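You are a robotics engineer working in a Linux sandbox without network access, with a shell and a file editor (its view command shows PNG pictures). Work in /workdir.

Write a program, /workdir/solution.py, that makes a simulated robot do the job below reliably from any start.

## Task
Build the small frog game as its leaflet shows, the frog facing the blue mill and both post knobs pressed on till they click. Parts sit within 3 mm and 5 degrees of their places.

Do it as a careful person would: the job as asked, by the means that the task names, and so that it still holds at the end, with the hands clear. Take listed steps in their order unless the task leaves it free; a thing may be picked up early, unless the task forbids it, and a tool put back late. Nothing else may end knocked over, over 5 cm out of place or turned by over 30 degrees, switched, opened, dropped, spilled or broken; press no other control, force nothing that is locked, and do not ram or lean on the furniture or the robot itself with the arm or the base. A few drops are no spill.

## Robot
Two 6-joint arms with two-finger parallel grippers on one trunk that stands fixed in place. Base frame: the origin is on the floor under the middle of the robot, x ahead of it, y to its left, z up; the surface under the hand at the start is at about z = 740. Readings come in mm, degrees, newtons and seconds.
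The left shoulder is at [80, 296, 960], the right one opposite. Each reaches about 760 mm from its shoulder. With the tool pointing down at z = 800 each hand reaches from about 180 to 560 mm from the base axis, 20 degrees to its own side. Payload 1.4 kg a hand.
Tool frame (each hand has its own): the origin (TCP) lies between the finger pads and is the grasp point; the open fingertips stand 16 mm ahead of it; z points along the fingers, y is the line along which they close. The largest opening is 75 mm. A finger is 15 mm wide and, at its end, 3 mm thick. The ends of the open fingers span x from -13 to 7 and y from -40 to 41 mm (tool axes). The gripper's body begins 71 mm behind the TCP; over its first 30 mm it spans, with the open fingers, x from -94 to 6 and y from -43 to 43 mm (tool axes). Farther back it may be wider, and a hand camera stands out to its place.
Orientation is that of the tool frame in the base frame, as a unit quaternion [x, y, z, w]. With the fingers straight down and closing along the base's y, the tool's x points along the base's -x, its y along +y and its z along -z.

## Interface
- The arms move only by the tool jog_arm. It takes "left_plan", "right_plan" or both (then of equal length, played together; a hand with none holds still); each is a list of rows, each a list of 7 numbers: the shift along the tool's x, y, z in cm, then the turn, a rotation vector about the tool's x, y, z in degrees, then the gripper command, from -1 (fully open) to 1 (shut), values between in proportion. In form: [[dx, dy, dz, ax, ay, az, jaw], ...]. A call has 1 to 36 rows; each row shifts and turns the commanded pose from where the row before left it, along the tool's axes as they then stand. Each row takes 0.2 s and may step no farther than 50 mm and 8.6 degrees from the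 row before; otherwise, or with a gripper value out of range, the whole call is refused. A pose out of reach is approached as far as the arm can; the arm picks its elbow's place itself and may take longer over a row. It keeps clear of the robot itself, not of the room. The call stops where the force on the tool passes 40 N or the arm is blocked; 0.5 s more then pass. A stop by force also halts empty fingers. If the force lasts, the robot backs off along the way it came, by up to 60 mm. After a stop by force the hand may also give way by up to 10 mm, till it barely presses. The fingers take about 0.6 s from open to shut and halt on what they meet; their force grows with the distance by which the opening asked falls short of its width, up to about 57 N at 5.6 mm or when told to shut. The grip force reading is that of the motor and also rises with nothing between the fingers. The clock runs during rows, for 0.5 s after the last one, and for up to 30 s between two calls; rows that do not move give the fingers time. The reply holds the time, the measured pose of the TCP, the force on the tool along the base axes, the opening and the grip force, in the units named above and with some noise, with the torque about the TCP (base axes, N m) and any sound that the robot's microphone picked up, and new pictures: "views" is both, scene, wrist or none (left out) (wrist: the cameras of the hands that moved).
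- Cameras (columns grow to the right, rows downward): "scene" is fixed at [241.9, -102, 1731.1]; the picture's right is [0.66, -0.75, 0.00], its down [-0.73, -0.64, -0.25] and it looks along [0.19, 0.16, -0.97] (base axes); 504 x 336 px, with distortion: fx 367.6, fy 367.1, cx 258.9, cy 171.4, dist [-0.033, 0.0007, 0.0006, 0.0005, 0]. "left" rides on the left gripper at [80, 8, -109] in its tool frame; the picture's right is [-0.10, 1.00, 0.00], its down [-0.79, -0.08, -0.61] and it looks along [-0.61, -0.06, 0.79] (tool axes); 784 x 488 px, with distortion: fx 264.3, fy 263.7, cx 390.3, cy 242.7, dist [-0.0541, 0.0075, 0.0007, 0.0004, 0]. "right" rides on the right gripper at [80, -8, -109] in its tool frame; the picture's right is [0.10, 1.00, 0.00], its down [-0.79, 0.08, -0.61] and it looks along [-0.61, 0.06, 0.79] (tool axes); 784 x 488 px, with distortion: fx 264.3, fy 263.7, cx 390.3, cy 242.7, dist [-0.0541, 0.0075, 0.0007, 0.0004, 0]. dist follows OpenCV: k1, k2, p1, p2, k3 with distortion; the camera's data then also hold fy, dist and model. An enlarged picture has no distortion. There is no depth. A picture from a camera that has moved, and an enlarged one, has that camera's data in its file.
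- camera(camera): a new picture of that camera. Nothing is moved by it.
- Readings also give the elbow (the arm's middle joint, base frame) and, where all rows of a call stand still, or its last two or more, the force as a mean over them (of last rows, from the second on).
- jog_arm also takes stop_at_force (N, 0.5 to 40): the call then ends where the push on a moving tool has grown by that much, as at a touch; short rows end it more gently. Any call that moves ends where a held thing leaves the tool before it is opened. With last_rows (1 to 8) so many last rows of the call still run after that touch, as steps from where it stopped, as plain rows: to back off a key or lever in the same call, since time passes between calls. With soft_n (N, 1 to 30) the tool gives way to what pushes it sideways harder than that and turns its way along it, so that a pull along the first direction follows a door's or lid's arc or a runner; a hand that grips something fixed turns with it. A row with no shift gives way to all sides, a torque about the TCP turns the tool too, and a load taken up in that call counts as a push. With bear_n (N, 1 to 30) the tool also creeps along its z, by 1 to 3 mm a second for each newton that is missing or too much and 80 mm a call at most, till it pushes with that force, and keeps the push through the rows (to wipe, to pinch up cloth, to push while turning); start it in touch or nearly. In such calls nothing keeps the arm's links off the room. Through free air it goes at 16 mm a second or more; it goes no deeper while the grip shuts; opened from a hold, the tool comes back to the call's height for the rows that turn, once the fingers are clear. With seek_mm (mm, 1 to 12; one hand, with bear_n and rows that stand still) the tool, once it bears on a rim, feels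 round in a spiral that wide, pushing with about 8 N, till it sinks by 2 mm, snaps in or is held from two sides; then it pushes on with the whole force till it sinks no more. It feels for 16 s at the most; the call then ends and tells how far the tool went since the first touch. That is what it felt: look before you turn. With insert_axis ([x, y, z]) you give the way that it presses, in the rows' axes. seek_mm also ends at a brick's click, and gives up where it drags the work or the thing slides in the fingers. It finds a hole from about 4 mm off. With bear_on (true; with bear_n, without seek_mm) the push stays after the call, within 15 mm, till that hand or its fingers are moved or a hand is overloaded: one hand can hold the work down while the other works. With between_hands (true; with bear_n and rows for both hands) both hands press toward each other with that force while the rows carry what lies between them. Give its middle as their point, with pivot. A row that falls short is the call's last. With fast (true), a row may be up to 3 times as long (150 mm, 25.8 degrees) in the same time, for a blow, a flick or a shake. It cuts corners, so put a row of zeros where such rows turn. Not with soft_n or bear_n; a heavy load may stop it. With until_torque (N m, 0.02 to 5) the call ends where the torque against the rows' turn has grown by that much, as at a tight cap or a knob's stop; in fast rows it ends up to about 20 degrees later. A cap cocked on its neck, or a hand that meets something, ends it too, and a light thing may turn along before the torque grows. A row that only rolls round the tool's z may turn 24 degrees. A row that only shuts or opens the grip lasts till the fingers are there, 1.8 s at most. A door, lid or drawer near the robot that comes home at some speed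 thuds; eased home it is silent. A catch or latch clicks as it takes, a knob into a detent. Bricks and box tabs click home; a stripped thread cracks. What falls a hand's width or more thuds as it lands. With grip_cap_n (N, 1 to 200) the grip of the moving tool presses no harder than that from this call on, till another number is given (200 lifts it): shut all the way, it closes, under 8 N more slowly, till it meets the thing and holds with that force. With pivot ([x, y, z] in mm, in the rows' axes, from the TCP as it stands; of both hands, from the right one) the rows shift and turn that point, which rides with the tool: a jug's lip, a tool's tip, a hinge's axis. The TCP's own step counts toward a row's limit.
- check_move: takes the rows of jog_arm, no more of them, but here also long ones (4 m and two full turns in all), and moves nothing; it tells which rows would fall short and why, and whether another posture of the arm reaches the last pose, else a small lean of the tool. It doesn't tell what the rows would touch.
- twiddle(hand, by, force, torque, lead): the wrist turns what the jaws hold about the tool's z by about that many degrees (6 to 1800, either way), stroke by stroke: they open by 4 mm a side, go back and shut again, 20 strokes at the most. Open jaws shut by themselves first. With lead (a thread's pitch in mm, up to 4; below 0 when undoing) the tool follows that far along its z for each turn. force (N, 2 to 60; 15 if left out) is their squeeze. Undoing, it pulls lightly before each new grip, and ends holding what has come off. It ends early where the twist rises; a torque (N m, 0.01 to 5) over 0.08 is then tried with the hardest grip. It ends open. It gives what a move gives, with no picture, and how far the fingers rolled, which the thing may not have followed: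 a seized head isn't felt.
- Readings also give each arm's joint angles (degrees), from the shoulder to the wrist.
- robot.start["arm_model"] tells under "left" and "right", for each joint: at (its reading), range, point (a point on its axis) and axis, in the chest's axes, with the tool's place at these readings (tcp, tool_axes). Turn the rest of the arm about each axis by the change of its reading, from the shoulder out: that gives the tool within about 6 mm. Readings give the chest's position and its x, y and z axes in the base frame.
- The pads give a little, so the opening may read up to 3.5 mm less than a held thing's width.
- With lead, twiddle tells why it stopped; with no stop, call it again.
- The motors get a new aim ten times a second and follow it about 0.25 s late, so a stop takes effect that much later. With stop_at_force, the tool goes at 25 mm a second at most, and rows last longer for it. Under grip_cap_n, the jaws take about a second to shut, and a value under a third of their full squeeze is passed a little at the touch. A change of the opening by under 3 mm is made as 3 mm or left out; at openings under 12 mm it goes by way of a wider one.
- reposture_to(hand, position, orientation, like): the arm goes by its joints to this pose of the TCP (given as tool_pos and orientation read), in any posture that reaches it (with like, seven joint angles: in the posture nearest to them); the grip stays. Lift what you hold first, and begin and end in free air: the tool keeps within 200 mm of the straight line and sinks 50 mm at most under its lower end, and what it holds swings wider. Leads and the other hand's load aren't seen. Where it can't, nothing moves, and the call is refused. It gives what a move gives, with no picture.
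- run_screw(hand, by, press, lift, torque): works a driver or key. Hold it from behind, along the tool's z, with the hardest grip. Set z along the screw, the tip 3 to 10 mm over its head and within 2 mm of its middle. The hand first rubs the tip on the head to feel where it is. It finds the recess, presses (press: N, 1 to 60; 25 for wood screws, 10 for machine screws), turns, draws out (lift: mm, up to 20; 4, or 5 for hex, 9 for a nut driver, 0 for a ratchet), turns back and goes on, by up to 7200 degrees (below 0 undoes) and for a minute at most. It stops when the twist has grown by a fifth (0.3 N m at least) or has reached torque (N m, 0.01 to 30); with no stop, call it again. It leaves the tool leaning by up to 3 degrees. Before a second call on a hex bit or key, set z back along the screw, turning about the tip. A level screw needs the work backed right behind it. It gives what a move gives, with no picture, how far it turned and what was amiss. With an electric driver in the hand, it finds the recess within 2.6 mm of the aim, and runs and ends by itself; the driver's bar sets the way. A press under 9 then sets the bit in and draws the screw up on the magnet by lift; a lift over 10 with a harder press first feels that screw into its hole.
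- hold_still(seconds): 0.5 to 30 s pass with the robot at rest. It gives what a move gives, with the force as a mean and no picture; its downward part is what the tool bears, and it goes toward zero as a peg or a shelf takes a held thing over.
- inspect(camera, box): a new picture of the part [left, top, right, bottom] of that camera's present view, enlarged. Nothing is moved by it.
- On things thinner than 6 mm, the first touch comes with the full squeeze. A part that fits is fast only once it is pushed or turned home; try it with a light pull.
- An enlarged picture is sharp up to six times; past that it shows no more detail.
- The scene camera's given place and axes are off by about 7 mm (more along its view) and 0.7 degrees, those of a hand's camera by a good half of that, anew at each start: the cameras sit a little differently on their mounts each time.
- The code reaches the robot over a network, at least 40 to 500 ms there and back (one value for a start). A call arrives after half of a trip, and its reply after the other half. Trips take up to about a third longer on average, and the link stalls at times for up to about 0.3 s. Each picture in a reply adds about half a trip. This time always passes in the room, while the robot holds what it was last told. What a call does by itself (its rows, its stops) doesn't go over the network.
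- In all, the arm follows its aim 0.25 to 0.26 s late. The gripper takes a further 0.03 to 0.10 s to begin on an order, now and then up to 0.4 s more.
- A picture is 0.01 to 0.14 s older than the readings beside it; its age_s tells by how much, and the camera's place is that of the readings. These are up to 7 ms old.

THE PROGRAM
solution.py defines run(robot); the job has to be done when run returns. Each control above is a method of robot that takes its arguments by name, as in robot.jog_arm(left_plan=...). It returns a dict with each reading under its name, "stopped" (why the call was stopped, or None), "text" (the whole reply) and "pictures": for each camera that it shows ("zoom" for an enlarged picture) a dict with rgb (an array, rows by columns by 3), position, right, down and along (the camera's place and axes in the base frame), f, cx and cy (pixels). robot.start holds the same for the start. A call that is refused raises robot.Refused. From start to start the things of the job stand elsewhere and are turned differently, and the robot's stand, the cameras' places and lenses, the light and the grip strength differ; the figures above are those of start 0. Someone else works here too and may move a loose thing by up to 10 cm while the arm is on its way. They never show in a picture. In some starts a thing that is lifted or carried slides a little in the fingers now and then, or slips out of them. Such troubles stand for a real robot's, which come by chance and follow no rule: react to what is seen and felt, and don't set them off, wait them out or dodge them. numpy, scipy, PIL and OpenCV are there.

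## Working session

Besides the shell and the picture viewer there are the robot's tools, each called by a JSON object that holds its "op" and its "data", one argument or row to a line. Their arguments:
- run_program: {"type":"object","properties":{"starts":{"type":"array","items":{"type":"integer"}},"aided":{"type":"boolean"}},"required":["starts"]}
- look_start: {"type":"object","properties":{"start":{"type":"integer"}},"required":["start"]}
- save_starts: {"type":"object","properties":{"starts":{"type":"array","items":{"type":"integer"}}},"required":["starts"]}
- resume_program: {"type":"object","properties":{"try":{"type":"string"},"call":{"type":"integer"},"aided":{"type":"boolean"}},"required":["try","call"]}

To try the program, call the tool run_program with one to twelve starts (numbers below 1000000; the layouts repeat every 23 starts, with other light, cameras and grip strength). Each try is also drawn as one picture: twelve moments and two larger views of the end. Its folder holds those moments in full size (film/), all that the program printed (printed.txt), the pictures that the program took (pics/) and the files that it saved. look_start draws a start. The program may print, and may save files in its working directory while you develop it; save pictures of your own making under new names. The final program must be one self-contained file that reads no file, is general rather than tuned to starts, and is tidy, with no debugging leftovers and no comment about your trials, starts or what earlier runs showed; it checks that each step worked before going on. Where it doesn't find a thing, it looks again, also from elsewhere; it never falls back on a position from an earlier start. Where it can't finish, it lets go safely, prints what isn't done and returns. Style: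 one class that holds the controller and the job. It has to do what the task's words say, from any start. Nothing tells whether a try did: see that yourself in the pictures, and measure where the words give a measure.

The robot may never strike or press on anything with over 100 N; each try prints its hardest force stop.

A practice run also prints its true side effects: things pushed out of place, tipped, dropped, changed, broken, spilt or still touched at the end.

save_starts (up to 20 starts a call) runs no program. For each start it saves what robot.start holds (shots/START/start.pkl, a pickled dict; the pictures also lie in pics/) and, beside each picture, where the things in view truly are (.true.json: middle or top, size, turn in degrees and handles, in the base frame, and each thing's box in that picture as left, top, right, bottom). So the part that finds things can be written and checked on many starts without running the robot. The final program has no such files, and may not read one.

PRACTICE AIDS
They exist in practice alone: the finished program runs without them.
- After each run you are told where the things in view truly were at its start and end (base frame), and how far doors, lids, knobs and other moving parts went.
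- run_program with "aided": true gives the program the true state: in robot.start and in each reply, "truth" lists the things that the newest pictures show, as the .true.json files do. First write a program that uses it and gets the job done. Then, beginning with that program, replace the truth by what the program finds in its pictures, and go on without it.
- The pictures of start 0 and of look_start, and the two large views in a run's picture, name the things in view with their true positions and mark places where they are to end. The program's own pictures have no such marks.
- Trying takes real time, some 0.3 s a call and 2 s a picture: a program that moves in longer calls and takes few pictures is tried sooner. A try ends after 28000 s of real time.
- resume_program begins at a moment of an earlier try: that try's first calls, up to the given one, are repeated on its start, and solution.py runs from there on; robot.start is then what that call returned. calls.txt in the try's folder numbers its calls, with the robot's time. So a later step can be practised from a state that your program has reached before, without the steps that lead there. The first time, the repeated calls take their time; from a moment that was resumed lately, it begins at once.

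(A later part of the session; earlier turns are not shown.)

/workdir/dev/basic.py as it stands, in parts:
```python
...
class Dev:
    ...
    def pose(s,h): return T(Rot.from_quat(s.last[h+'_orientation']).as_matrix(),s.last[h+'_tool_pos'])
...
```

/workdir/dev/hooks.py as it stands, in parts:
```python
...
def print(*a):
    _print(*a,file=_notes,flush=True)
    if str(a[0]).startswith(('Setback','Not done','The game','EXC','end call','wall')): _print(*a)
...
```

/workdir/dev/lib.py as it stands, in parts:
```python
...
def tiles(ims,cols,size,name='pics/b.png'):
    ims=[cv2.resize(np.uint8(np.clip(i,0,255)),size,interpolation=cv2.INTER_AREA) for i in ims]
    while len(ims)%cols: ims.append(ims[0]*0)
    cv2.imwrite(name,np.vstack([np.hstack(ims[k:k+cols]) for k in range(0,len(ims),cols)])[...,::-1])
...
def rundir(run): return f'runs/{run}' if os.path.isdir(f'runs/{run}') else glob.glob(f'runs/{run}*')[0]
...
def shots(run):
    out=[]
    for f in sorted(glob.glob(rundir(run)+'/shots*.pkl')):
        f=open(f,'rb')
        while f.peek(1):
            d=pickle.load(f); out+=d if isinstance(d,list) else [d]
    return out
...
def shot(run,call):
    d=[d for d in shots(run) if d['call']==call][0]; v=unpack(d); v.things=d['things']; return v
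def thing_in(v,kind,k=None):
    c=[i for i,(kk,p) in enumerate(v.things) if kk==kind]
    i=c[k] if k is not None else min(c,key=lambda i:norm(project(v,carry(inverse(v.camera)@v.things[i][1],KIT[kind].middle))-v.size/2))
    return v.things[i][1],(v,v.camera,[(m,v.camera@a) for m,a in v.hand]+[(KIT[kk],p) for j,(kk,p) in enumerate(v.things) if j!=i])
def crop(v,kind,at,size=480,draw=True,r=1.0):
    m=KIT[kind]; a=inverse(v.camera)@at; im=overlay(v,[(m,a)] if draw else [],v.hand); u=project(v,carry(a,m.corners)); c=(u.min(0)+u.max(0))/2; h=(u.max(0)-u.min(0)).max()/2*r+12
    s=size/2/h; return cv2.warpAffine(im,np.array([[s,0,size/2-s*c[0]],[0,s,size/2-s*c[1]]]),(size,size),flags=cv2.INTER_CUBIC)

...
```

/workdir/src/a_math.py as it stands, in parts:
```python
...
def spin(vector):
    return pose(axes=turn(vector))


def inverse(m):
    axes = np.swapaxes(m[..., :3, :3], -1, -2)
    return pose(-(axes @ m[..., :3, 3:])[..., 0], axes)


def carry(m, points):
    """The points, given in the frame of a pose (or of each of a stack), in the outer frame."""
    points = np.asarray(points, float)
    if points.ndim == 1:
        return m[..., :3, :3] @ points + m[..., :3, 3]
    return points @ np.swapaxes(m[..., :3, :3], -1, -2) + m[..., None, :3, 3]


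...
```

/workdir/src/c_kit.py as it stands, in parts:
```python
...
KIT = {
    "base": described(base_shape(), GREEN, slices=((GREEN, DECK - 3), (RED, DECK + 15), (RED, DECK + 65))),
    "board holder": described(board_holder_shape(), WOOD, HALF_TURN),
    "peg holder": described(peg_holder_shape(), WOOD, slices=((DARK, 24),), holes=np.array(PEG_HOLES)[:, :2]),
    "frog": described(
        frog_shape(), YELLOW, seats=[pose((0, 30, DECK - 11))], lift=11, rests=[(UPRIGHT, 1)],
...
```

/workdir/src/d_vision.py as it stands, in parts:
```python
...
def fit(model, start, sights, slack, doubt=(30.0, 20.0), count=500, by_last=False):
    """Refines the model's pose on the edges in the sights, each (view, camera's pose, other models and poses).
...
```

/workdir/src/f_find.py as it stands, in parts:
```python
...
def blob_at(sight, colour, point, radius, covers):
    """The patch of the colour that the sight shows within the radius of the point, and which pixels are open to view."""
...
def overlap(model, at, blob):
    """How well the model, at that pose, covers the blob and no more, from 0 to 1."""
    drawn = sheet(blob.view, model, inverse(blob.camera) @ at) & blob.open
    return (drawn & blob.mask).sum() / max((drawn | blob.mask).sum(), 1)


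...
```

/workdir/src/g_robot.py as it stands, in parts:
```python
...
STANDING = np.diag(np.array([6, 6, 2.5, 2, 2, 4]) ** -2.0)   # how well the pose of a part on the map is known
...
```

```bash
cd /workdir; grep -v "slid?" runs/037_start0/notes.txt | cut -c1-150 | awk '/PICK bridge/{f=1} f' | head -60; head -1 runs/037_start0/notes.txt
```

```text
== call 131 t=312 cpu=165 PICK bridge left w12 d4 sq1 c7.2 tilt 42 from (355 20 763 y126 t90) to (300 272 740 y94 t0)
confirm bridge 0.56 451 [-0.9  3.1 -0.6 -0.6 -0.2  0. ]
confirm bridge 0.56 861 [-0.4  2.5  1.7  0.2  0.1 -0.1]
gripped bridge 12.0 11.0 1.4
  in hand 0.48 331 [-0.   1.5  1.2  0.4  3.1  0.2]
  -- put, call 143
  in hand 0.55 298 [-0.7 -0.4 -0.4  0.2  0.   0.1]
down 0.5 -0.5 [-0.7, -0.1, 1.2]
down -2.0 -3.0 [0.5, 1.7, -0.9]
down -4.5 -3.6 [-0.7, -0.6, 1.1]
down -7.0 -4.4 [-1.4, -0.1, 1.7]
confirm bridge 0.61 412 [-0.6  0.6 -0.1 -0.4  0.4  0.4]
== call 157 t=373 cpu=192 PICK bridge left w12 d4 sq1 c0.0 tilt 1 from (296 224 740 y-87 t1) to 1
confirm bridge 0.67 436 [ 0.8  0.8 -0.9  1.  -0.3  0. ]
confirm bridge 0.69 867 [ 0.7 -0.  -0.9  1.  -0.  -0.1]
gripped bridge 12.0 6.3 1.5
  in hand 0.63 274 [-0.7 -1.  -0.2  1.3 -1.   0.1]
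  -- put, call 168
  in hand 0.59 273 [-0.6  0.3  0.2 -0.2 -0.2  0.2]
  in hand 0.6 274 [ 0.1  0.1 -0.2 -0.1 -0.1  0. ]
hover bridge [ 0.1 -1.6 21.2 -0.1 -0.  -0.2] 1.64
entered [-0.5  1.6  9.   0.2 -0.3  0.1] [-3.3, 2.4, 3.2]
  push 3.5 [-0.2  0.7  8.3  0.7 -0.2  0.1] [1.8, -1.2, 6.2] False
  push 3.5 [-0.   0.7  8.   0.8 -0.1  0. ] [1.6, -1.1, 7.4] False
  push 3.5 [ 0.   0.6  7.4  0.6 -0.3 -0.2] [3.4, -2.0, 10.5] False
  in hand 0.58 275 [-0.  -0.1 -0.1  0.   0.6  0.2]
hover bridge [-1.4  2.2 14.5  1.5  0.7 -0.5] 2.72
entered [-0.8  0.8  8.6  0.   0.3  0. ] [-1.5, -0.7, 3.8]
  push 3.5 [-0.1  0.6  7.8  0.1  0.3  0. ] [1.0, -1.3, 6.2] False
  push 3.5 [-0.2  0.6  7.   0.   0.2  0. ] [1.0, -1.3, 8.1] False
  push 3.5 [0.2 1.  6.8 0.2 0.1 0.1] [0.3, -0.6, 9.7] False
  in hand 0.61 277 [ 0.3  0.1 -0.6 -0.2  0.7  0. ]
hover bridge [-2.   1.1 16.3  1.3  0.5 -0.1] 2.36
entered [-0.3  0.4  8.7  0.1  0.1  0.3] [-1.1, 0.3, 3.3]
  push 3.5 [ 0.7  1.   8.2  0.2 -0.2  0.3] [1.6, -2.4, 7.8] False
  push 3.5 [ 0.7  1.3  7.4  0.2 -0.4  0.3] [0.2, -1.1, 8.5] False
  push 3.5 [ 0.8  0.8  7.8  0.2 -0.2  0.3] [0.8, -1.2, 8.6] False
  in hand 0.64 274 [-0.2 -0.   1.2  0.1 -0.9 -0.1]
hover bridge [-2.   3.5 15.5 -0.4  0.9 -0. ] 4.02
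  in hand 0.63 277 [ 0.4  0.  -1.6 -0.1  1.3  0.1]
hover bridge [-0.   2.1 17.9  1.4  0.1  0.1] 2.12
entered [ 0.   0.2  9.3 -0.1 -0.  -0. ] [0.1, -0.7, 3.9]
  push 3.5 [ 0.4 -0.1  8.8 -0.1 -0.   0. ] [0.9, -1.3, 7.5] False
  push 3.5 [ 0.4  0.1  8.2 -0.2 -0.2  0. ] [0.9, 0.0, 6.0] False
  push 3.5 [ 0.7 -0.3  8.7  0.   0.1  0.1] [-0.6, 0.4, 7.8] False
Setback: the bridge does not go into its place
   (call 208)
  -- put, call 208
  in hand 0.61 273 [-0.3 -0.1  1.4  0.1 -0.8  0. ]
  in hand 0.64 274 [-0.   0.1  0.1 -0.  -0.  -0.1]
hover bridge [-0.3 -0.8 19.4 -0.1  0.4  0.2] 0.91
entered [ 0.1  0.2  7.7 -0.1 -0.2 -0.2] [0.4, -0.8, 5.8]
  push 3.5 [-0.3 -0.4  7.8  0.3 -0.1 -0.2] [0.6, -0.7, 4.6] False
  push 3.5 [-0.3 -0.4  7.4  0.2 -0.2 -0.2] [2.1, -1.7, 6.5] False
  push 3.5 [-0.2 -0.6  7.5  0.3  0.  -0.2] [2.4, -1.2, 7.7] False
  in hand 0.6 275 [-0.3  0.   0.1 -0.   0.4  0. ]
hover bridge [-3.4  1.2 17.5  1.   1.  -0. ] 3.65
  in hand 0.6 273 [-0.2 -0.   0.  -0.1  0.9  0.1]
hover bridge [-0.2 -0.4 16.9  0.6 -0.5 -0.4] 0.74
entered [-0.7 -0.8  7.6  0.1 -0.2 -0.4] [3.2, -4.7, 3.9]
survey 20 18 75 [] 134.7
```

```bash
cd /workdir && cat dev/sh.py; grep -n "^==\|Setback\|^pull\|survey\|base moved\|-- " runs/037_start18/notes.txt | cut -c1-150 | head -60
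```

```text
# usage: sh.py run call call ... [-r raw]
exec(open('/workdir/dev/lib.py').read())
run=sys.argv[1]; S=shots(run); raw='-r' in sys.argv; A=[a for a in sys.argv[2:] if a!='-r']
if not A: print([(d['call'],'z' if d['dist'] is None else 'w',d['arm'][0],(d['held'] or '')[:4]) for d in S if d['call']>55]); sys.exit()
ims=[]
for c in A:
    d=[d for d in S if d['call']==int(c)][0]; ims.append(drawn(d,[] if raw else None))
tiles(ims,2 if len(ims)<=4 else 3,(784,488) if len(ims)<=4 else (640,398))
1:survey 20 18 2680 [11] 139.1
10:== call 74 t=209 cpu=135 PICK frog right w38 d9 sq1 c2.3 tilt 34 from (557 -202 741 y-124 t6) to 0
16:  -- put, call 87
29:== call 107 t=279 cpu=149 PICK mill right w54 d12 sq1 c2.8 tilt 29 from (653 -220 766 y90 t178) to 0
34:  -- put, call 121
41:== call 136 t=323 cpu=163 PICK bridge right w12 d4 sq1 c0.2 tilt 17 from (418 -238 740 y-114 t1) to 0
46:  -- put, call 149
56:== call 167 t=372 cpu=180 PICK bridge right w46 d12 sq1 c20.6 tilt 52 from (420 35 748 y88 t92) to (468 -228 780 y7 t180)
62:  -- put, call 178
66:== call 188 t=420 cpu=196 PICK bridge right w12 d12 sq1 c18.8 tilt 36 from (480 -228 780 y171 t180) to (565 -255 763 y-139 t90)
72:  -- put, call 199
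78:== call 210 t=467 cpu=215 PICK bridge right w12 d9 sq1 c2.6 tilt 47 from (420 -207 763 y70 t87) to 1
84:  -- put, call 221
129:Setback: the bridge does not go into its place
131:  -- put, call 284
177:Setback: the bridge does not go into its place
179:  -- put, call 347
187:== call 361 t=737 cpu=271 PICK bridge right w12 d4 sq1 c2.8 tilt 40 from (531 -237 740 y143 t1) to 1
193:  -- put, call 372
201:== call 386 t=788 cpu=294 PICK bridge left w12 d9 sq1 c2.7 tilt 40 from (410 -225 740 y114 t1) to 1
206:  -- put, call 398
241:Setback: the bridge does not go into its place
243:  -- put, call 449
249:== call 462 t=924 cpu=325 PICK bridge left w12 d12 sq1 c1.4 tilt 7 from (424 199 741 y-61 t2) to 1
253:Setback: the bridge was not between the fingers as it should be
255:  -- search, call 473
257:== call 487 t=986 cpu=358 PICK bridge left w12 d12 sq1 c20.9 tilt 52 from (423 198 780 y119 t180) to (431 165 763 y-132 t90)
262:  -- put, call 498
268:== call 514 t=1050 cpu=386 PICK bridge left w12 d9 sq1 c9.2 tilt 33 from (399 173 763 y-133 t89) to (468 308 740 y-142 t0)
273:  -- put, call 526
279:== call 538 t=1109 cpu=403 PICK bridge left w12 d4 sq1 c0.8 tilt 15 from (476 316 740 y142 t1) to 1
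284:  -- put, call 549
291:== call 566 t=1150 cpu=420 PICK rail right w24 d12 sq1 c13.5 tilt nan from (402 40 740 y-89 t0) to (548 -216 740 y176 t0)
296:  -- put, call 579
302:== PULL call 591 (array([-90.,  -0.,  -0.]),)
303:pull 97.0 31.40713036590489 [6.8, -1.0, 0.0]
304:pull 128.4071303659049 13.203364702944327 [7.1, 0.9, 2.0]
305:pull 141.61049506884922 4.270910338922647 [6.6, 1.4, 2.5]
306:base moved [73.6  6.3  0.2 -0.   0.2  6.9]
307:== call 603 t=1240 cpu=448 PICK side board left w8 d4 sq1 c0.4 tilt 16 from (556 190 749 y17 t0) to 1
312:  -- put, call 614
325:== call 639 t=1306 cpu=465 PICK side board left w8 d12 sq1 c9.1 tilt 48 from (544 226 748 y17 t0) to 0
327:Setback: the side board has been moved
329:== call 643 t=1320 cpu=473 PICK side board left w8 d12 sq1 c11.9 tilt 14 from (540 221 740 y16 t4) to (412 76 740 y80 t0)
334:  -- put, call 656
339:== call 668 t=1364 cpu=485 PICK side board right w8 d4 sq1 c2.2 tilt 38 from (412 180 742 y82 t2) to 0
344:  -- put, call 681
355:Setback: no hand can get at the back board
357:Setback: no hand can get at the back board
359:Setback: no hand can get at the back board
361:Setback: no hand can get at the back board
363:Setback: no hand can get at the back board
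365:Setback: no hand can get at the back board
367:Setback: no hand can get at the back board
369:Setback: no hand can get at the back board
```

```bash
cd /workdir && export OMP_NUM_THREADS=1; python3 dev/sh.py 037_start0 | cut -c1-2500 | tr -d "' " | grep -o "(1[5-8][0-9][^)]*)" | tr '\n' ' '; grep -h "gripped" runs/03[5-7]*/notes.txt | awk '{print $2,$(NF-2),$(NF-1)}' | sort | uniq -c | awk '$3-$4>2.5 || $3-$4<-1' | tr '\n' ';'; grep "gripped\|PICK" runs/037_start0/notes.txt | cut -c1-140
```

```text
(157,z,l,) (160,w,l,) (161,z,l,) (163,z,l,) (168,z,l,brid) (170,w,l,brid) (171,z,l,brid) (173,w,l,brid) (174,z,l,brid) (182,w,l,brid) (183,z,l,brid)       1 bridge 12.0 0.0;      2 bridge 12.0 6.3;      1 bridge 12.0 6.5;      1 bridge 12.0 6.7;      1 bridge 46.0 0.0;      1 knob 23.0 19.7;      1 knob 29.0 20.7;      1 sun 16.2 9.2;== call 72 t=192 cpu=126 PICK frog right w38 d4 sq1 c1.2 tilt 5 from (474 -203 743 y-115 t37) to 0
gripped frog 38.5 37.4 0.5
== call 105 t=270 cpu=145 PICK mill right w25 d4 sq1 c0.9 tilt 8 from (308 -238 740 y-146 t1) to 0
gripped mill 25.4 24.1 0.8
== call 131 t=312 cpu=165 PICK bridge left w12 d4 sq1 c7.2 tilt 42 from (355 20 763 y126 t90) to (300 272 740 y94 t0)
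gripped bridge 12.0 11.0 1.4
== call 157 t=373 cpu=192 PICK bridge left w12 d4 sq1 c0.0 tilt 1 from (296 224 740 y-87 t1) to 1
gripped bridge 12.0 6.3 1.5
== call 279 t=590 cpu=249 PICK bridge left w12 d4 sq1 c0.3 tilt 9 from (306 253 740 y-52 t1) to 1
gripped bridge 12.0 6.3 0.7
== call 346 t=719 cpu=291 PICK bridge left w12 d4 sq1 c0.0 tilt 1 from (304 259 740 y-78 t1) to 1
gripped bridge 12.0 6.7 1.2
== call 413 t=844 cpu=353 PICK bridge left w12 d4 sq1 c0.2 tilt 1 from (316 251 740 y-79 t1) to 1
gripped bridge 12.0 10.4 0.9
== call 484 t=986 cpu=398 PICK bridge left w12 d4 sq1 c0.6 tilt 7 from (308 265 740 y133 t1) to 0
gripped bridge 12.0 11.0 1.1
== call 568 t=1138 cpu=450 PICK bridge left w12 d4 sq1 c0.6 tilt 1 from (313 262 740 y131 t1) to 1
gripped bridge 12.0 11.0 0.8
== call 603 t=1227 cpu=486 PICK bridge left w12 d9 sq1 c0.5 tilt 17 from (323 288 759 y-108 t9) to 1
```

```bash
cd /workdir && export OMP_NUM_THREADS=1; python3 dev/sh.py 037_start0 163 168 173 174 182 183; grep -v "slid?" runs/037_start0/notes.txt | cut -c1-150 | awk '/call 484 /{f=1} f' | head -22
```

```text
== call 484 t=986 cpu=398 PICK bridge left w12 d4 sq1 c0.6 tilt 7 from (308 265 740 y133 t1) to 0
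confirm bridge 0.71 444 [-0.3 -1.1 -1.5 -0.6  0.2 -0.1]
confirm bridge 0.67 857 [ 0.3  0.   0.2  0.  -0.1 -0. ]
gripped bridge 12.0 11.0 1.1
  in hand 0.47 287 [ 0.4  0.7 -0.7  1.4 -2.2 -1. ]
  -- put, call 495
  in hand 0.39 296 [ 0.2 -0.7 -0.7 -0.2  0.   1.6]
  in hand 0.45 274 [-0.5  0.5  0.6  0.2 -0.1 -1.5]
hover bridge [ 1.1 -0.6 19.9  0.1  0.6  0.7] 1.67
entered [-0.2  0.1 10.2  0.1 -0.  -0.1] [2.2, -0.8, 3.2]
  push 3.5 [-0.3 -0.   9.3 -0.  -0.1  0.4] [0.5, -0.2, 5.9] False
  push 3.5 [-0.1  0.3  9.1  0.1 -0.2  0.3] [2.0, -0.9, 6.3] False
  push 3.5 [ 0.5  0.8  9.   0.3 -0.3  0.4] [4.3, -4.9, 7.3] False
  in hand 0.6 209 [ 2.1 -0.4  3.  -0.4  7.5  0.8]
hover bridge [-1.9  8.3 10.7  8.2  0.4 -0.6] 8.8
  in hand 0.5 287 [-2.5  0.4 -3.4  0.3 -9.1 -1. ]
hover bridge [ 1.1 -3.8 22.7 -9.5  0.5  1.3] 4.2
  in hand 0.47 270 [-0.  -0.1  0.1  0.1 -0.   0.3]
hover bridge [-0.2  0.1 15.4  0.1  0.  -0.4] 0.38
entered [-0.3  0.6  9.6  0.2 -0.1 -0.3] [1.7, -0.5, 3.6]
  push 3.5 [-0.7  0.   9.6  0.2 -0.1  0.2] [2.8, -2.8, 6.4] False
  push 3.5 [-0.7 -0.2  9.1  0.1 -0.1  0.2] [2.3, -2.0, 6.4] False
```

View /workdir/pics/b.png

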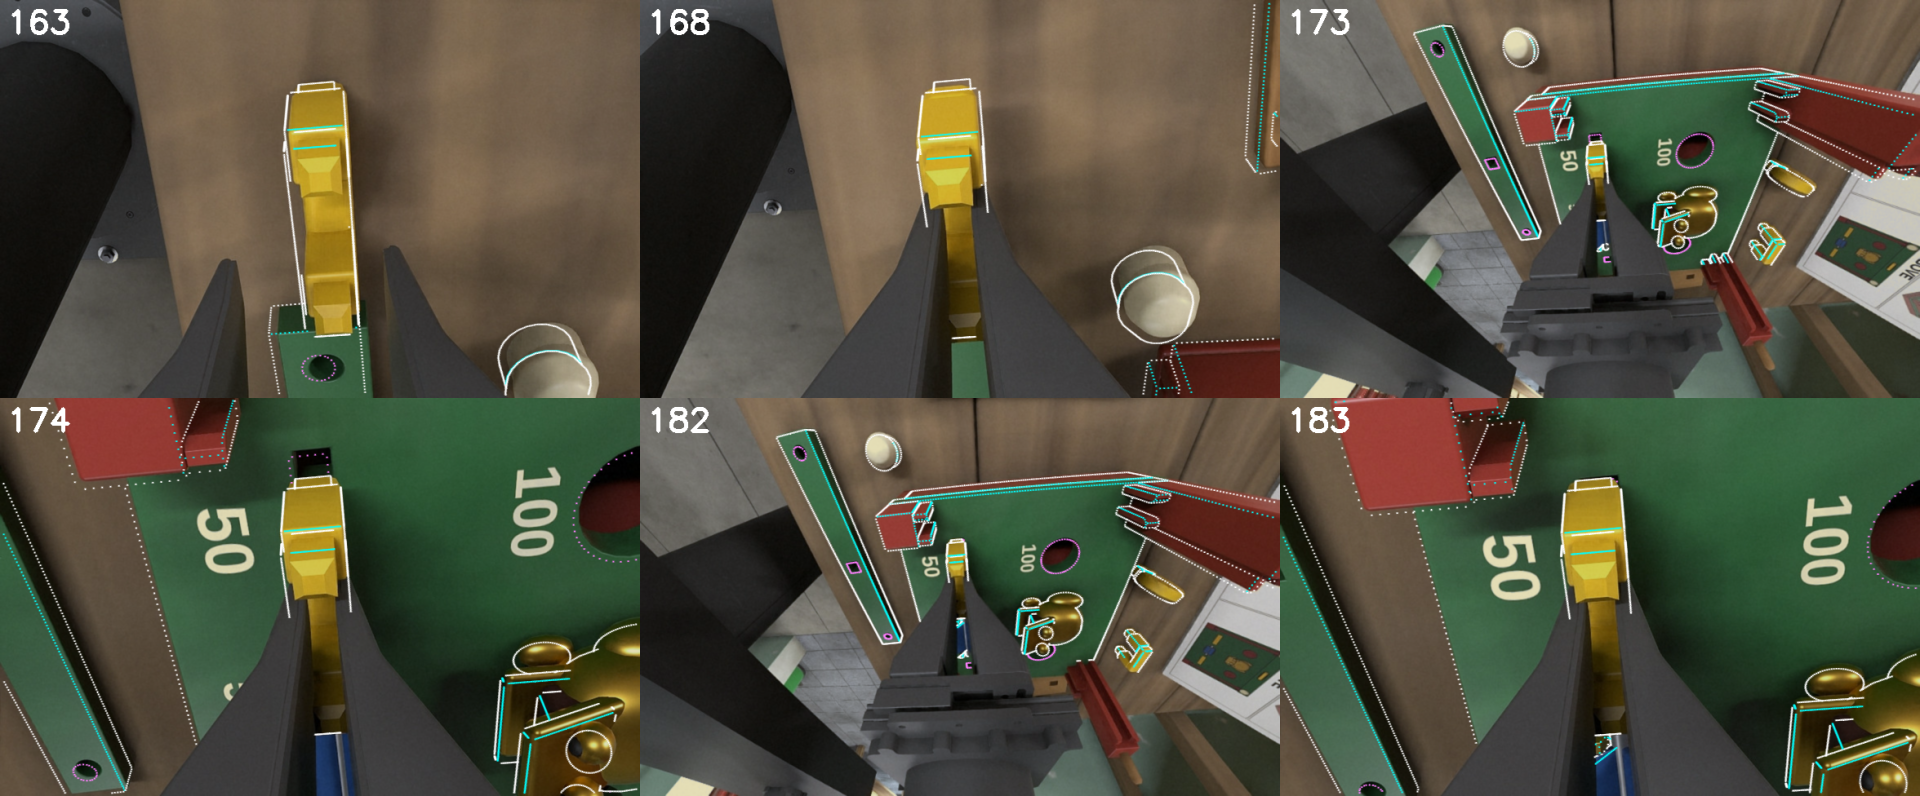

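```bash
cd /workdir && export OMP_NUM_THREADS=1; grep "^spot" runs/037_start0/notes.txt | tr '\n' ';'; echo;  grep "^spot" runs/037_start18/notes.txt | tr '\n' ';'; echo; cat > dev/t53.py <<'E'
exec(open('dev/lib.py').read())
import re
kind=sys.argv[1]; m=KIT[kind]; mid=pose(m.middle)
TW={'bridge':[0*X,180*X,90*Y,-90*Y],'knob':[0*X,180*X,90*X,90*Y],'sun':[0*X,180*X,90*Y,-90*Y]}[kind]
ims=[]
for run in sys.argv[2:]:
    S=shots(run)
    for l in open(rundir(run)+'/notes.txt'):
        if 'PICK '+kind in l:
            c=int(l.split()[2]); Zs=[d for d in S if d['call']>c and d['dist'] is None and not d['held']][:2]
            if len(Zs)<2 or Zs[1]['call']>c+9: continue
            Vs=[shot(run,d['call']) for d in Zs]; at,_=thing_in(Vs[1],kind); sights=[thing_in(v,kind)[1] for v in Vs]
            covers=[(KIT[k],p) for k,p in Vs[1].things if p is not at and KIT[k].colour_of==m.colour_of]
            blobs=[blob_at(s,m.colour_of,carry(at,m.middle),44,covers) for s in sights]
            out=[]
            for t in TW:
                r=fit(m,at@mid@spin(t)@inverse(mid),sights,5,STANDING,800,True); out.append('%3d %.2f %.2f'%(r.score,r.share,np.mean([overlap(m,r.pose,b) for b in blobs])))
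            print(run,c,' | '.join(out),l.split()[8:10]); ims+=[crop(v,kind,at,240) for v in Vs]
tiles(ims[:32],8,(240,240))
E
python3 dev/t53.py bridge 037_start0 037_start18 037_start2 037_start21 037_start13 037_start4 036_start1 036_start7
```

```text
spot sun 0.96 [596.  40. 767.];spot bridge 0.92 [622. -73. 758.];spot mill 0.82 [ 308. -239.  751.];spot knob 0.81 [587. 116. 754.];spot knob 0.8 [357. 165. 751.];spot frog 0.54 [ 485. -208.  766.];spot bridge 0.26 [344.  36. 764.];
spot bridge 0.91 [ 418. -238.  755.];spot knob 0.9 [402. 275. 750.];spot knob 0.83 [406. 326. 750.];spot mill 0.79 [ 654. -220.  756.];spot bridge 0.37 [440.  34. 747.];spot frog 0.27 [ 554. -202.  769.];spot sun 0.71 [705. -17. 763.];spot bridge 0.75 [423. 198. 760.];
037_start0 131 477 0.55 0.80 | 749 0.67 0.85 | 337 0.38 0.79 | 296 0.32 0.75 ['w12', 'd4']
037_start0 157 593 0.68 0.87 | 887 0.79 0.94 | 479 0.48 0.80 | 478 0.55 0.83 ['w12', 'd4']
037_start0 279 509 0.57 0.86 | 797 0.73 0.94 | 324 0.36 0.79 | 340 0.40 0.80 ['w12', 'd4']
037_start0 346 564 0.65 0.84 | 864 0.78 0.93 | 475 0.47 0.78 | 468 0.53 0.82 ['w12', 'd4']
037_start0 413 459 0.55 0.85 | 795 0.71 0.95 | 408 0.41 0.79 | 333 0.38 0.83 ['w12', 'd4']
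037_start0 484 569 0.66 0.86 | 854 0.78 0.95 | 484 0.57 0.88 | 451 0.43 0.82 ['w12', 'd4']
037_start0 568 521 0.59 0.81 | 795 0.73 0.89 | 397 0.46 0.81 | 386 0.38 0.78 ['w12', 'd4']
037_start18 136 668 0.76 0.87 | 487 0.45 0.79 | 390 0.46 0.82 | 422 0.41 0.79 ['w12', 'd4']
037_start18 167 467 0.57 0.77 | 251 0.42 0.50 | 169 0.23 0.55 | 164 0.22 0.56 ['w46', 'd12']
037_start18 188 647 0.67 0.85 | 286 0.34 0.81 | 278 0.32 0.80 | 284 0.26 0.77 ['w12', 'd12']
037_start18 210 422 0.55 0.67 | 316 0.35 0.63 | 296 0.39 0.66 | 343 0.34 0.74 ['w12', 'd9']
037_start18 361 269 0.31 0.78 | 333 0.33 0.69 | 305 0.34 0.78 | 723 0.67 0.82 ['w12', 'd4']
037_start18 386 453 0.53 0.79 | 423 0.42 0.75 | 430 0.50 0.73 | 416 0.39 0.74 ['w12', 'd9']
037_start18 462 493 0.56 0.87 | 713 0.65 0.96 | 304 0.35 0.80 | 390 0.46 0.82 ['w12', 'd12']
037_start18 487 595 0.64 0.91 | 229 0.30 0.80 | 269 0.32 0.79 | 312 0.27 0.79 ['w12', 'd12']
037_start18 514 610 0.63 0.93 | 210 0.24 0.80 | 206 0.26 0.69 | 211 0.18 0.72 ['w12', 'd9']
037_start18 538 701 0.80 0.94 | 476 0.45 0.90 | 386 0.45 0.89 | 398 0.41 0.87 ['w12', 'd4']
037_start2 158 681 0.77 0.79 | 452 0.42 0.75 | 388 0.41 0.71 | 407 0.49 0.73 ['w12', 'd4']
037_start2 186 435 0.64 0.95 | 496 0.42 0.87 | 387 0.50 0.78 | 459 0.50 0.79 ['w46', 'd9']
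037_start2 225 379 0.32 0.46 | 151 0.13 0.29 |  77 0.07 0.23 | 104 0.09 0.21 ['w46', 'd12']
037_start2 250 764 0.67 0.45 | 277 0.24 0.29 | 145 0.12 0.22 | 196 0.17 0.21 ['w46', 'd12']
037_start2 271 666 0.78 0.95 | 383 0.35 0.84 | 286 0.33 0.88 | 276 0.29 0.84 ['w12', 'd9']
037_start21 137 585 0.77 0.89 | 288 0.26 0.69 |  92 0.09 0.65 |  91 0.10 0.70 ['w46', 'd12']
037_start21 166 500 0.59 0.86 | 481 0.44 0.85 | 319 0.37 0.84 | 271 0.27 0.80 ['w12', 'd4']
037_start21 193 561 0.62 0.87 | 181 0.20 0.80 | 160 0.21 0.74 | 209 0.19 0.76 ['w12', 'd4']
037_start21 218 535 0.59 0.86 | 174 0.19 0.80 | 124 0.17 0.70 | 187 0.16 0.73 ['w12', 'd4']
037_start13 131 568 0.67 0.92 | 500 0.44 0.89 | 337 0.37 0.80 | 403 0.47 0.81 ['w12', 'd4']
037_start13 158 630 0.72 0.86 | 400 0.37 0.82 | 366 0.43 0.83 | 345 0.33 0.77 ['w12', 'd4']
037_start4 136 610 0.71 0.95 | 413 0.37 0.85 | 290 0.31 0.83 | 346 0.40 0.87 ['w12', 'd4']
037_start4 160 578 0.61 0.90 | 353 0.31 0.51 | 126 0.11 0.48 | 138 0.12 0.48 ['w46', 'd4']
037_start4 185 515 0.63 0.93 | 393 0.35 0.90 | 289 0.31 0.82 | 308 0.35 0.85 ['w12', 'd4']
036_start1 135 640 0.75 0.94 | 417 0.37 0.90 | 360 0.38 0.83 | 381 0.44 0.85 ['w12', 'd4']
036_start1 160 525 0.52 0.77 | 339 0.30 0.50 | 150 0.13 0.38 | 143 0.12 0.39 ['w46', 'd4']
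036_start1 198 755 0.68 0.90 | 324 0.28 0.55 | 167 0.14 0.43 | 136 0.11 0.43 ['w46', 'd12']
036_start1 222 651 0.80 0.94 | 389 0.35 0.85 | 274 0.32 0.89 | 359 0.36 0.84 ['w12', 'd4']
036_start7 134 620 0.78 0.89 | 398 0.36 0.84 | 375 0.48 0.75 | 360 0.47 0.75 ['w12', 'd4']
036_start7 161 690 0.80 0.84 | 482 0.47 0.78 | 384 0.44 0.78 | 429 0.39 0.75 ['w12', 'd12']
```

View /workdir/pics/b.png

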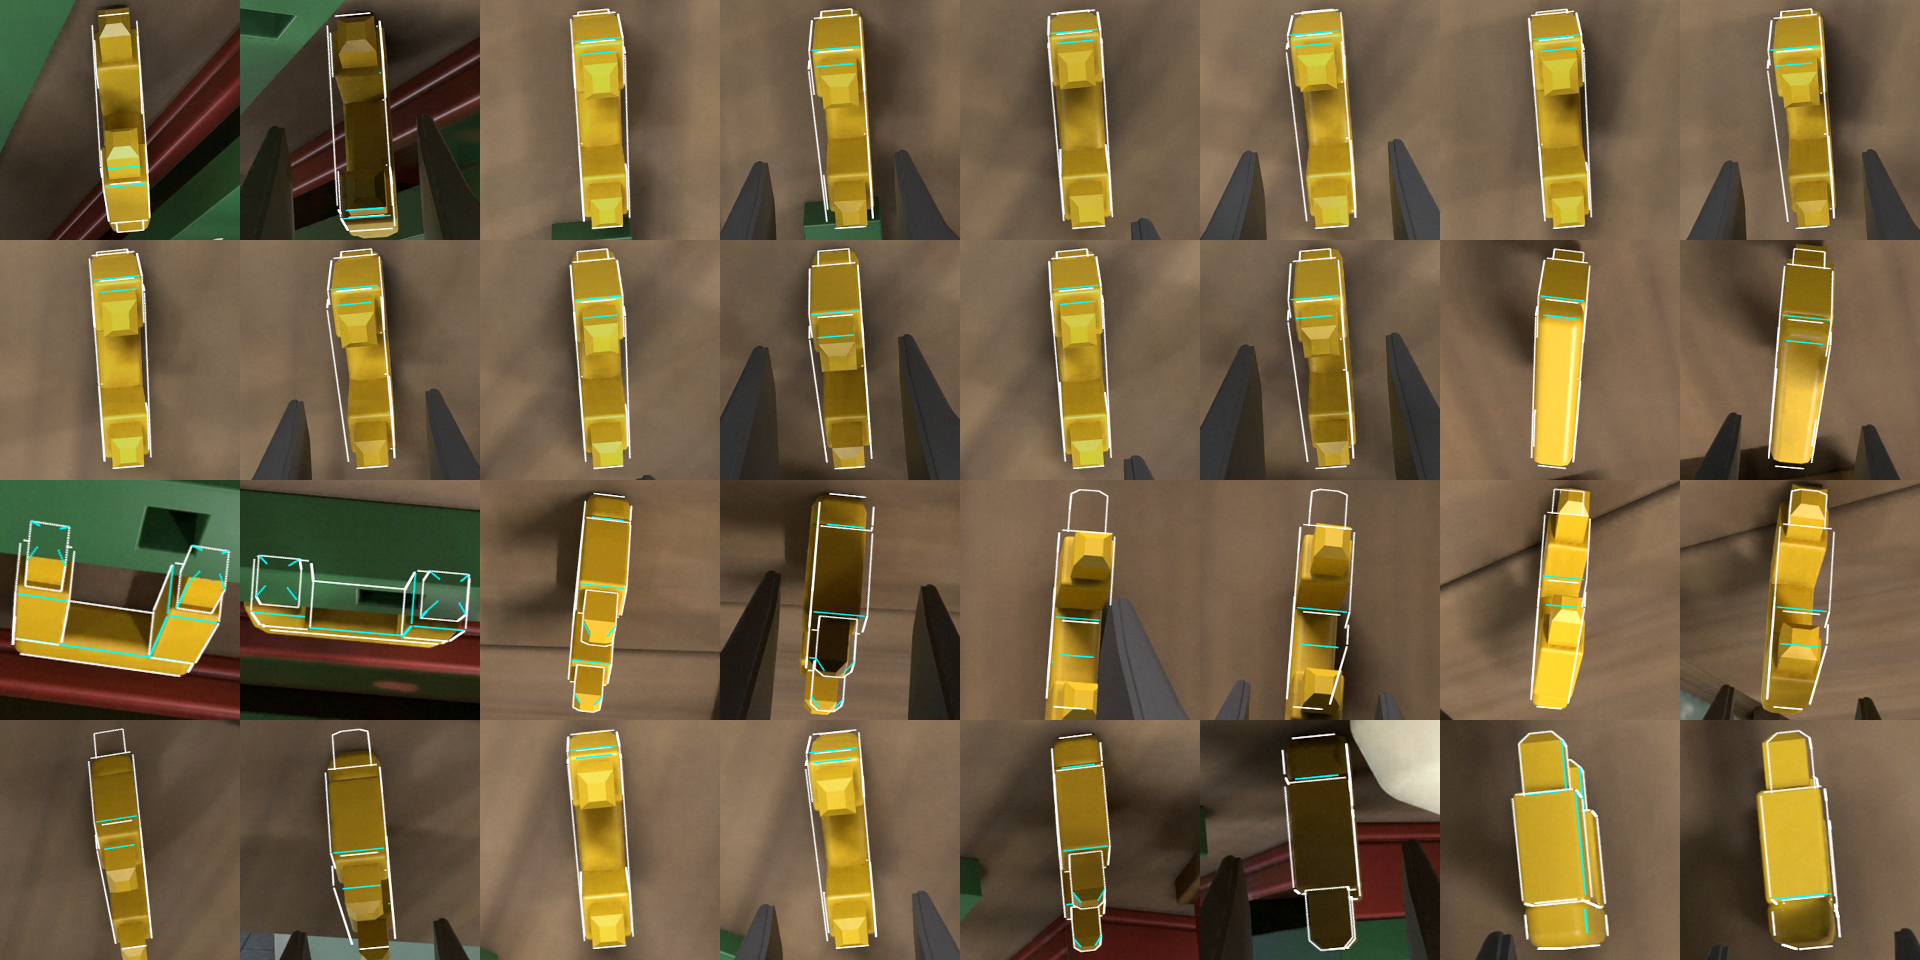

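```bash
cd /workdir && export OMP_NUM_THREADS=1; head -1 runs/037_start6/notes.txt; grep -v "slid?" runs/037_start6/notes.txt | cut -c1-150 | awk '/PICK sun/{f=1} f' | head -8; echo; head -1 runs/037_start21/notes.txt; grep "^==\|Setback" runs/037_start21/notes.txt | cut -c1-140 | head -12; grep -v "slid?" runs/037_start21/notes.txt | cut -c1-150 | awk '/PICK back/{f=1} f' | head -22;  echo; head -1 runs/037_start2/notes.txt; cat runs/037_start2/notes.txt | cut -c1-150 | awk '/PICK knob/{f++} f>=1' | head -75
```

```text
survey 20 19 70 [] 121.0
== call 288 t=579 cpu=246 PICK sun left w16 d4 sq0 c9.2 tilt 15 from (598 70 740 y-134 t0) to (400 304 740 y-86 t0)
confirm sun 0.83 312 [-1.1 -0.9  0.1  0.3 -0.  -0. ]
confirm sun 0.83 617 [-0.2  0.5 -1.   0.2 -0.   0. ]
gripped sun 16.2 9.2 1.7
  in hand 0.46 157 [ -4.6   1.3  -0.8  -1.5 -45.2  -0.7]
  -- put, call 302
Setback: there is nowhere to put the sun
   (call 302)

survey 20 18 46 [] 155.8
== call 80 t=253 cpu=126 PICK frog right w38 d4 sq1 c1.6 tilt 44 from (345 -274 745 y-33 t36) to 0
== call 111 t=331 cpu=141 PICK mill right w25 d4 sq1 c0.8 tilt 0 from (552 -279 740 y111 t0) to 0
== call 137 t=383 cpu=158 PICK bridge left w46 d12 sq1 c10.8 tilt 16 from (209 16 740 y71 t0) to (532 140 740 y156 t0)
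== call 166 t=459 cpu=179 PICK bridge left w12 d4 sq1 c0.1 tilt 9 from (544 200 740 y-173 t2) to 1
== call 193 t=518 cpu=195 PICK bridge right w12 d4 sq1 c10.8 tilt 14 from (245 -43 763 y26 t90) to (516 -266 763 y36 t90)
== call 218 t=581 cpu=213 PICK bridge right w12 d4 sq1 c2.9 tilt 42 from (394 -286 763 y85 t90) to 0
Setback: the bridge does not go into its place
== call 300 t=753 cpu=246 PICK side board left w8 d4 sq1 c0.1 tilt 8 from (381 160 750 y-14 t0) to 1
== call 332 t=834 cpu=269 PICK side board left w8 d4 sq1 c6.4 tilt 0 from (391 196 750 y-14 t0) to (320 120 740 y-18 t0)
== call 357 t=893 cpu=286 PICK side board right w8 d4 sq1 c0.2 tilt 16 from (305 128 741 y-16 t1) to 0
== call 386 t=963 cpu=309 PICK back board left w8 d4 sq1 c5.0 tilt 40 from (400 233 750 y166 t0) to 0
Setback: the left arm does not reach
== call 386 t=963 cpu=309 PICK back board left w8 d4 sq1 c5.0 tilt 40 from (400 233 750 y166 t0) to 0
confirm back board 0.9 207 [-2.4 -0.5 -0.4  0.3  0.4 -0.3]
confirm back board 0.87 408 [ 1.1  0.   0.2 -0.2 -0.3  0. ]
gripped back board 8.0 7.0 1.0
  in hand 0.88 234 [-1.1 -0.4  0.4 -0.  -0.3  0.2]
  -- put, call 397
  in hand 0.93 232 [ 0.2 -0.1 -0.7  0.2  0.1 -0.1]
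watch 0.49 [ 354.7 -125.  1114. ]
  in hand 0.81 468 [ 0.   0.1 -0.2  0.  -0.1 -0.1]
hover back board [-2.2  3.9 97.7 -0.1  0.5  0.4] 4.76
Setback: the left arm does not reach
   (call 403)
  -- put, call 403
  in hand 0.93 233 [-0.2 -0.1  0.1  0.1 -0.   0. ]
watch 0.49 [ 354.7 -125.  1114. ]
  in hand 0.75 491 [ 0.4  0.1 -0.6  0.  -0.  -0.1]
hover back board [ 0.9  0.7 97.3 -0.2 -0.3 -0.1] 1.27
entered [ 0.3  0.5 88.5 -0.2 -0.4  0.3] [5.8, -0.9, 2.8]
  push 3.5 [ 4.8 -3.  88.6 -0.9 -1.4  0.2] [6.8, -2.9, 2.6] False
  push 3.5 [ 1.2 -3.1 88.3 -0.8 -0.5 -0.1] [5.3, -2.5, 2.6] False
  push 3.5 [-0.7 -3.  88.4 -0.8 -0.4 -0.6] [5.7, -1.9, 4.4] False
  in hand 0.74 479 [-0.1 -0.1  0.4 -0.  -0.3  0.1]

survey 20 19 100 [] 134.1
== call 489 t=1075 cpu=411 PICK knob left w23 d9 sq1 c0.3 tilt 0 from (458 338 740 y-167 t0) to 1
confirm knob 0.6 348 [ 4.8  0.6 -1.6  0.7  0.  -0.4]
confirm knob 0.6 749 [ 3.1  0.5 -2.7  0.   0.2 -0.4]
gripped knob 23.0 20.8 0.7
  slid? 0.25 0.26 [-1.5  0.6  3.2 -0.3  1.2  0.1]
  in hand 0.25 368 [-0.6  0.7  1.6 -0.4 -0.4  0.2]
  -- put, call 502
  in hand 0.52 369 [ 0.9  0.2 -0.7  1.3 -0.9  0. ]
  slid? 0.39 0.46 [-1.2 -0.2  2.6 -0.6  2.7 -0.2]
  in hand 0.39 366 [-0.6 -0.3  0.5 -1.4  2.4 -0. ]
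hover knob [-3.2  1.3 21.   1.1 -2.7 -0. ] 3.49
entered [ 0.6 -0.   3.3  0.1 -0.3 -0.3] [3.5, -1.8, 2.8]
lowered [ 0.9  0.1  2.3  0.  -0.8 -0.1] [-3.3, 1.8, 3.9]
  push 0.0 [ 0.9 -0.2  1.7 -0.1 -0.8 -0.1] [0.1, 0.4, 6.7] False
  push 0.0 [ 0.8 -0.2  1.3 -0.1 -0.8 -0.1] [-0.6, -1.0, 8.9] False
  push 0.0 [ 0.7  0.1  0.6 -0.1 -1.  -0. ] [-0.3, 0.7, 7.2] False
  push 0.0 [ 0.6 -0.4 -0.4 -0.3 -1.   0. ] [-2.6, 0.8, 7.3] False
  push 0.0 [ 1.  -0.3 -0.4 -0.2 -1.1  0.1] [-3.6, 1.6, 11.6] False
  push 0.0 [ 1.  -0.5 -0.8 -0.2 -1.   0. ] [-2.7, -0.8, 13.3] False
  push 0.0 [ 0.5 -0.1 -2.2 -0.2 -1.   0.1] [-5.2, 2.3, 12.1] True
sits knob True 0.65 352 [-0.1 -0.2 -0.2 -0.4  0.2 -0.4]
== call 526 t=1144 cpu=429 PICK knob left w23 d12 sq1 c4.2 tilt 34 from (224 179 741 y107 t4) to 0
confirm knob 0.59 214 [ 9.8 -0.8 -1.4 -0.  -2.1 -0.2]
confirm knob 0.78 428 [ 2.7 -1.4 -4.4  0.3 -0.4 -1.2]
gripped knob 23.0 19.7 1.0
  slid? 0.23 0.18 [ -7.9   1.6 -12.5   0.5 -63.2   0.1]
  in hand 0.23 168 [-0.2  1.5 -0.9  0.3  0.2 -0.1]
  -- put, call 537
  slid? 0.3 0.49 [-2.2 -0.5  7.5  1.1  5.9  0.8]
  in hand 0.49 186 [-3.3 -0.2  6.8  1.1  5.9  0.8]
  slid? 0.46 0.46 [-1.  -0.2  1.7  0.5  0.1  0.4]
  in hand 0.46 190 [-0.4 -0.2  0.6  0.5  0.3  0.3]
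hover knob [ 0.5  2.2 15.2  1.2 -0.  -0.2] 2.26
entered [ 0.6  0.2  9.7 -0.6 -0.4  0.3] [0.1, 1.1, 0.2]
  push 3.5 [ 1.5 -3.5 11.2 -1.2 -0.8  0.2] [1.2, -4.6, 3.1] False
  push 3.5 [ 0.9 -2.1  9.9 -1.  -0.9  0. ] [2.1, -5.7, 4.8] False
  push 3.5 [ 0.6 -1.6 10.3 -0.4 -0.9 -0.2] [1.6, -4.2, 5.0] False
  slid? 0.49 0.49 [-0.4  0.1  0.7  0.1 -0.1  0.1]
  in hand 0.49 190 [ 0.  0.  0. -0. -0.  0.]
hover knob [ 0.2 -3.  21.6 -0.4 -0.4 -0.3] 3.05
entered [ 0.9 -0.5 10.8 -0.9 -0.6  0. ] [2.0, -4.5, 3.5]
  push 3.5 [ 2.9 -0.7 11.1 -1.1 -0.8  0.2] [3.3, -5.9, 3.7] False
  push 3.5 [ 1.2  3.6  3.3  0.5 -0.1  0.4] [2.6, -3.8, 1.0] False
lowered [ 1.8  3.6  2.7  0.4 -1.   0.5] [-2.3, 0.8, 1.5]
  push 3.0 [ 1.2  2.9  2.8  0.7 -0.8  0.4] [1.9, -3.6, 4.7] False
  push 3.0 [ 0.8  2.1  2.2  1.  -0.6  0.1] [1.8, -2.8, 5.8] False
  push 0.0 [ 0.6  1.6  0.9  0.9 -1.   0.1] [2.3, -4.0, 5.8] False
  push 0.0 [ 0.6  1.4  0.5  0.6 -1.2 -0. ] [-0.6, 0.4, 7.0] False
  push 0.0 [ 0.8  1.  -0.   0.3 -1.4 -0.1] [-2.2, 2.7, 7.5] False
  push 0.0 [ 0.6  1.3 -0.2  0.3 -1.4 -0. ] [-1.3, 2.1, 5.5] False
  push 0.0 [ 0.3  0.7 -0.2  0.3 -1.1  0.1] [-7.1, 9.0, 5.4] False
  push 0.0 [-0.   0.5 -0.5  0.2 -1.   0. ] [-3.3, 4.2, 8.7] False
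  push 0.0 [ 0.6  0.6 -0.3  0.2 -0.8  0.1] [-1.0, 1.5, 10.3] False
  push 0.0 [ 0.7  0.7 -1.1  0.2 -0.8  0.2] [-3.1, 1.8, 12.6] False
  push 0.0 [ 1.   0.8 -2.   0.  -1.1  0.3] [-2.4, 0.5, 13.0] False
  push 0.0 [ 1.   0.5 -2.4 -0.3 -1.2  0.3] [-6.1, 3.9, 13.7] False
  push 0.0 [ 1.1  0.5 -2.3 -0.2 -1.2  0.3] [-5.0, 3.2, 13.1] False
  push 0.0 [ 1.1  0.1 -2.6 -0.2 -1.1  0.2] [-4.2, 2.6, 14.7] False
  push 0.0 [ 1.3  0.2 -3.5 -0.3 -1.2  0.2] [-7.7, 6.2, 15.8] False
  push 0.0 [ 1.4  0.1 -3.4 -0.3 -1.3  0.2] [-4.5, 2.5, 17.0] False
  push 0.0 [ 1.4  0.4 -4.4 -0.2 -1.3  0.2] [-8.8, 7.1, 15.8] False
  push 0.0 [ 1.4 -0.  -3.9 -0.3 -1.2  0.3] [-7.1, 7.1, 17.7] False
  push 0.0 [ 1.5 -0.  -4.7 -0.3 -1.3  0.1] [-7.7, 5.6, 19.0] False
  push 0.0 [ 1.7 -0.2 -4.8 -0.3 -1.3  0.1] [-7.1, 5.4, 21.6] False
  push 0.0 [ 1.9 -0.2 -5.2 -0.3 -1.4  0.2] [-5.8, 3.6, 21.9] False
  push 0.0 [ 1.2 -1.4 -5.1 -0.2 -1.5  0.1] [-4.9, 3.1, 22.9] False
  push 0.0 [ 1.  -1.6 -6.5 -0.3 -1.4 -0.1] [-7.5, 5.9, 21.9] False
  push 0.0 [ 1.3 -1.6 -6.5 -0.3 -1.5  0. ] [-5.5, 2.6, 24.7] False
  push 0.0 [ 1.2 -1.6 -7.3 -0.4 -1.6 -0. ] [-6.2, 3.9, 24.6] False
  push 0.0 [ 1.3 -1.7 -7.5 -0.4 -1.6  0. ] [-6.9, 5.3, 26.0] False
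  push 0.0 [ 1.2 -1.8 -7.5 -0.3 -1.5 -0.1] [-7.9, 7.3, 25.5] False
  push 0.0 [ 0.8 -1.1 -9.6 -0.2 -1.4 -0.1] [-6.6, 3.7, 26.6] False
  push 0.0 [  1.1  -1.7 -12.1  -0.1  -1.3  -0.1] [-7.8, 6.3, 25.8] False
  push 0.0 [  0.5  -1.  -15.1   0.1  -1.1  -0.2] [-7.0, 5.3, 27.4] False
Setback: the knob has slipped out of the fingers
```

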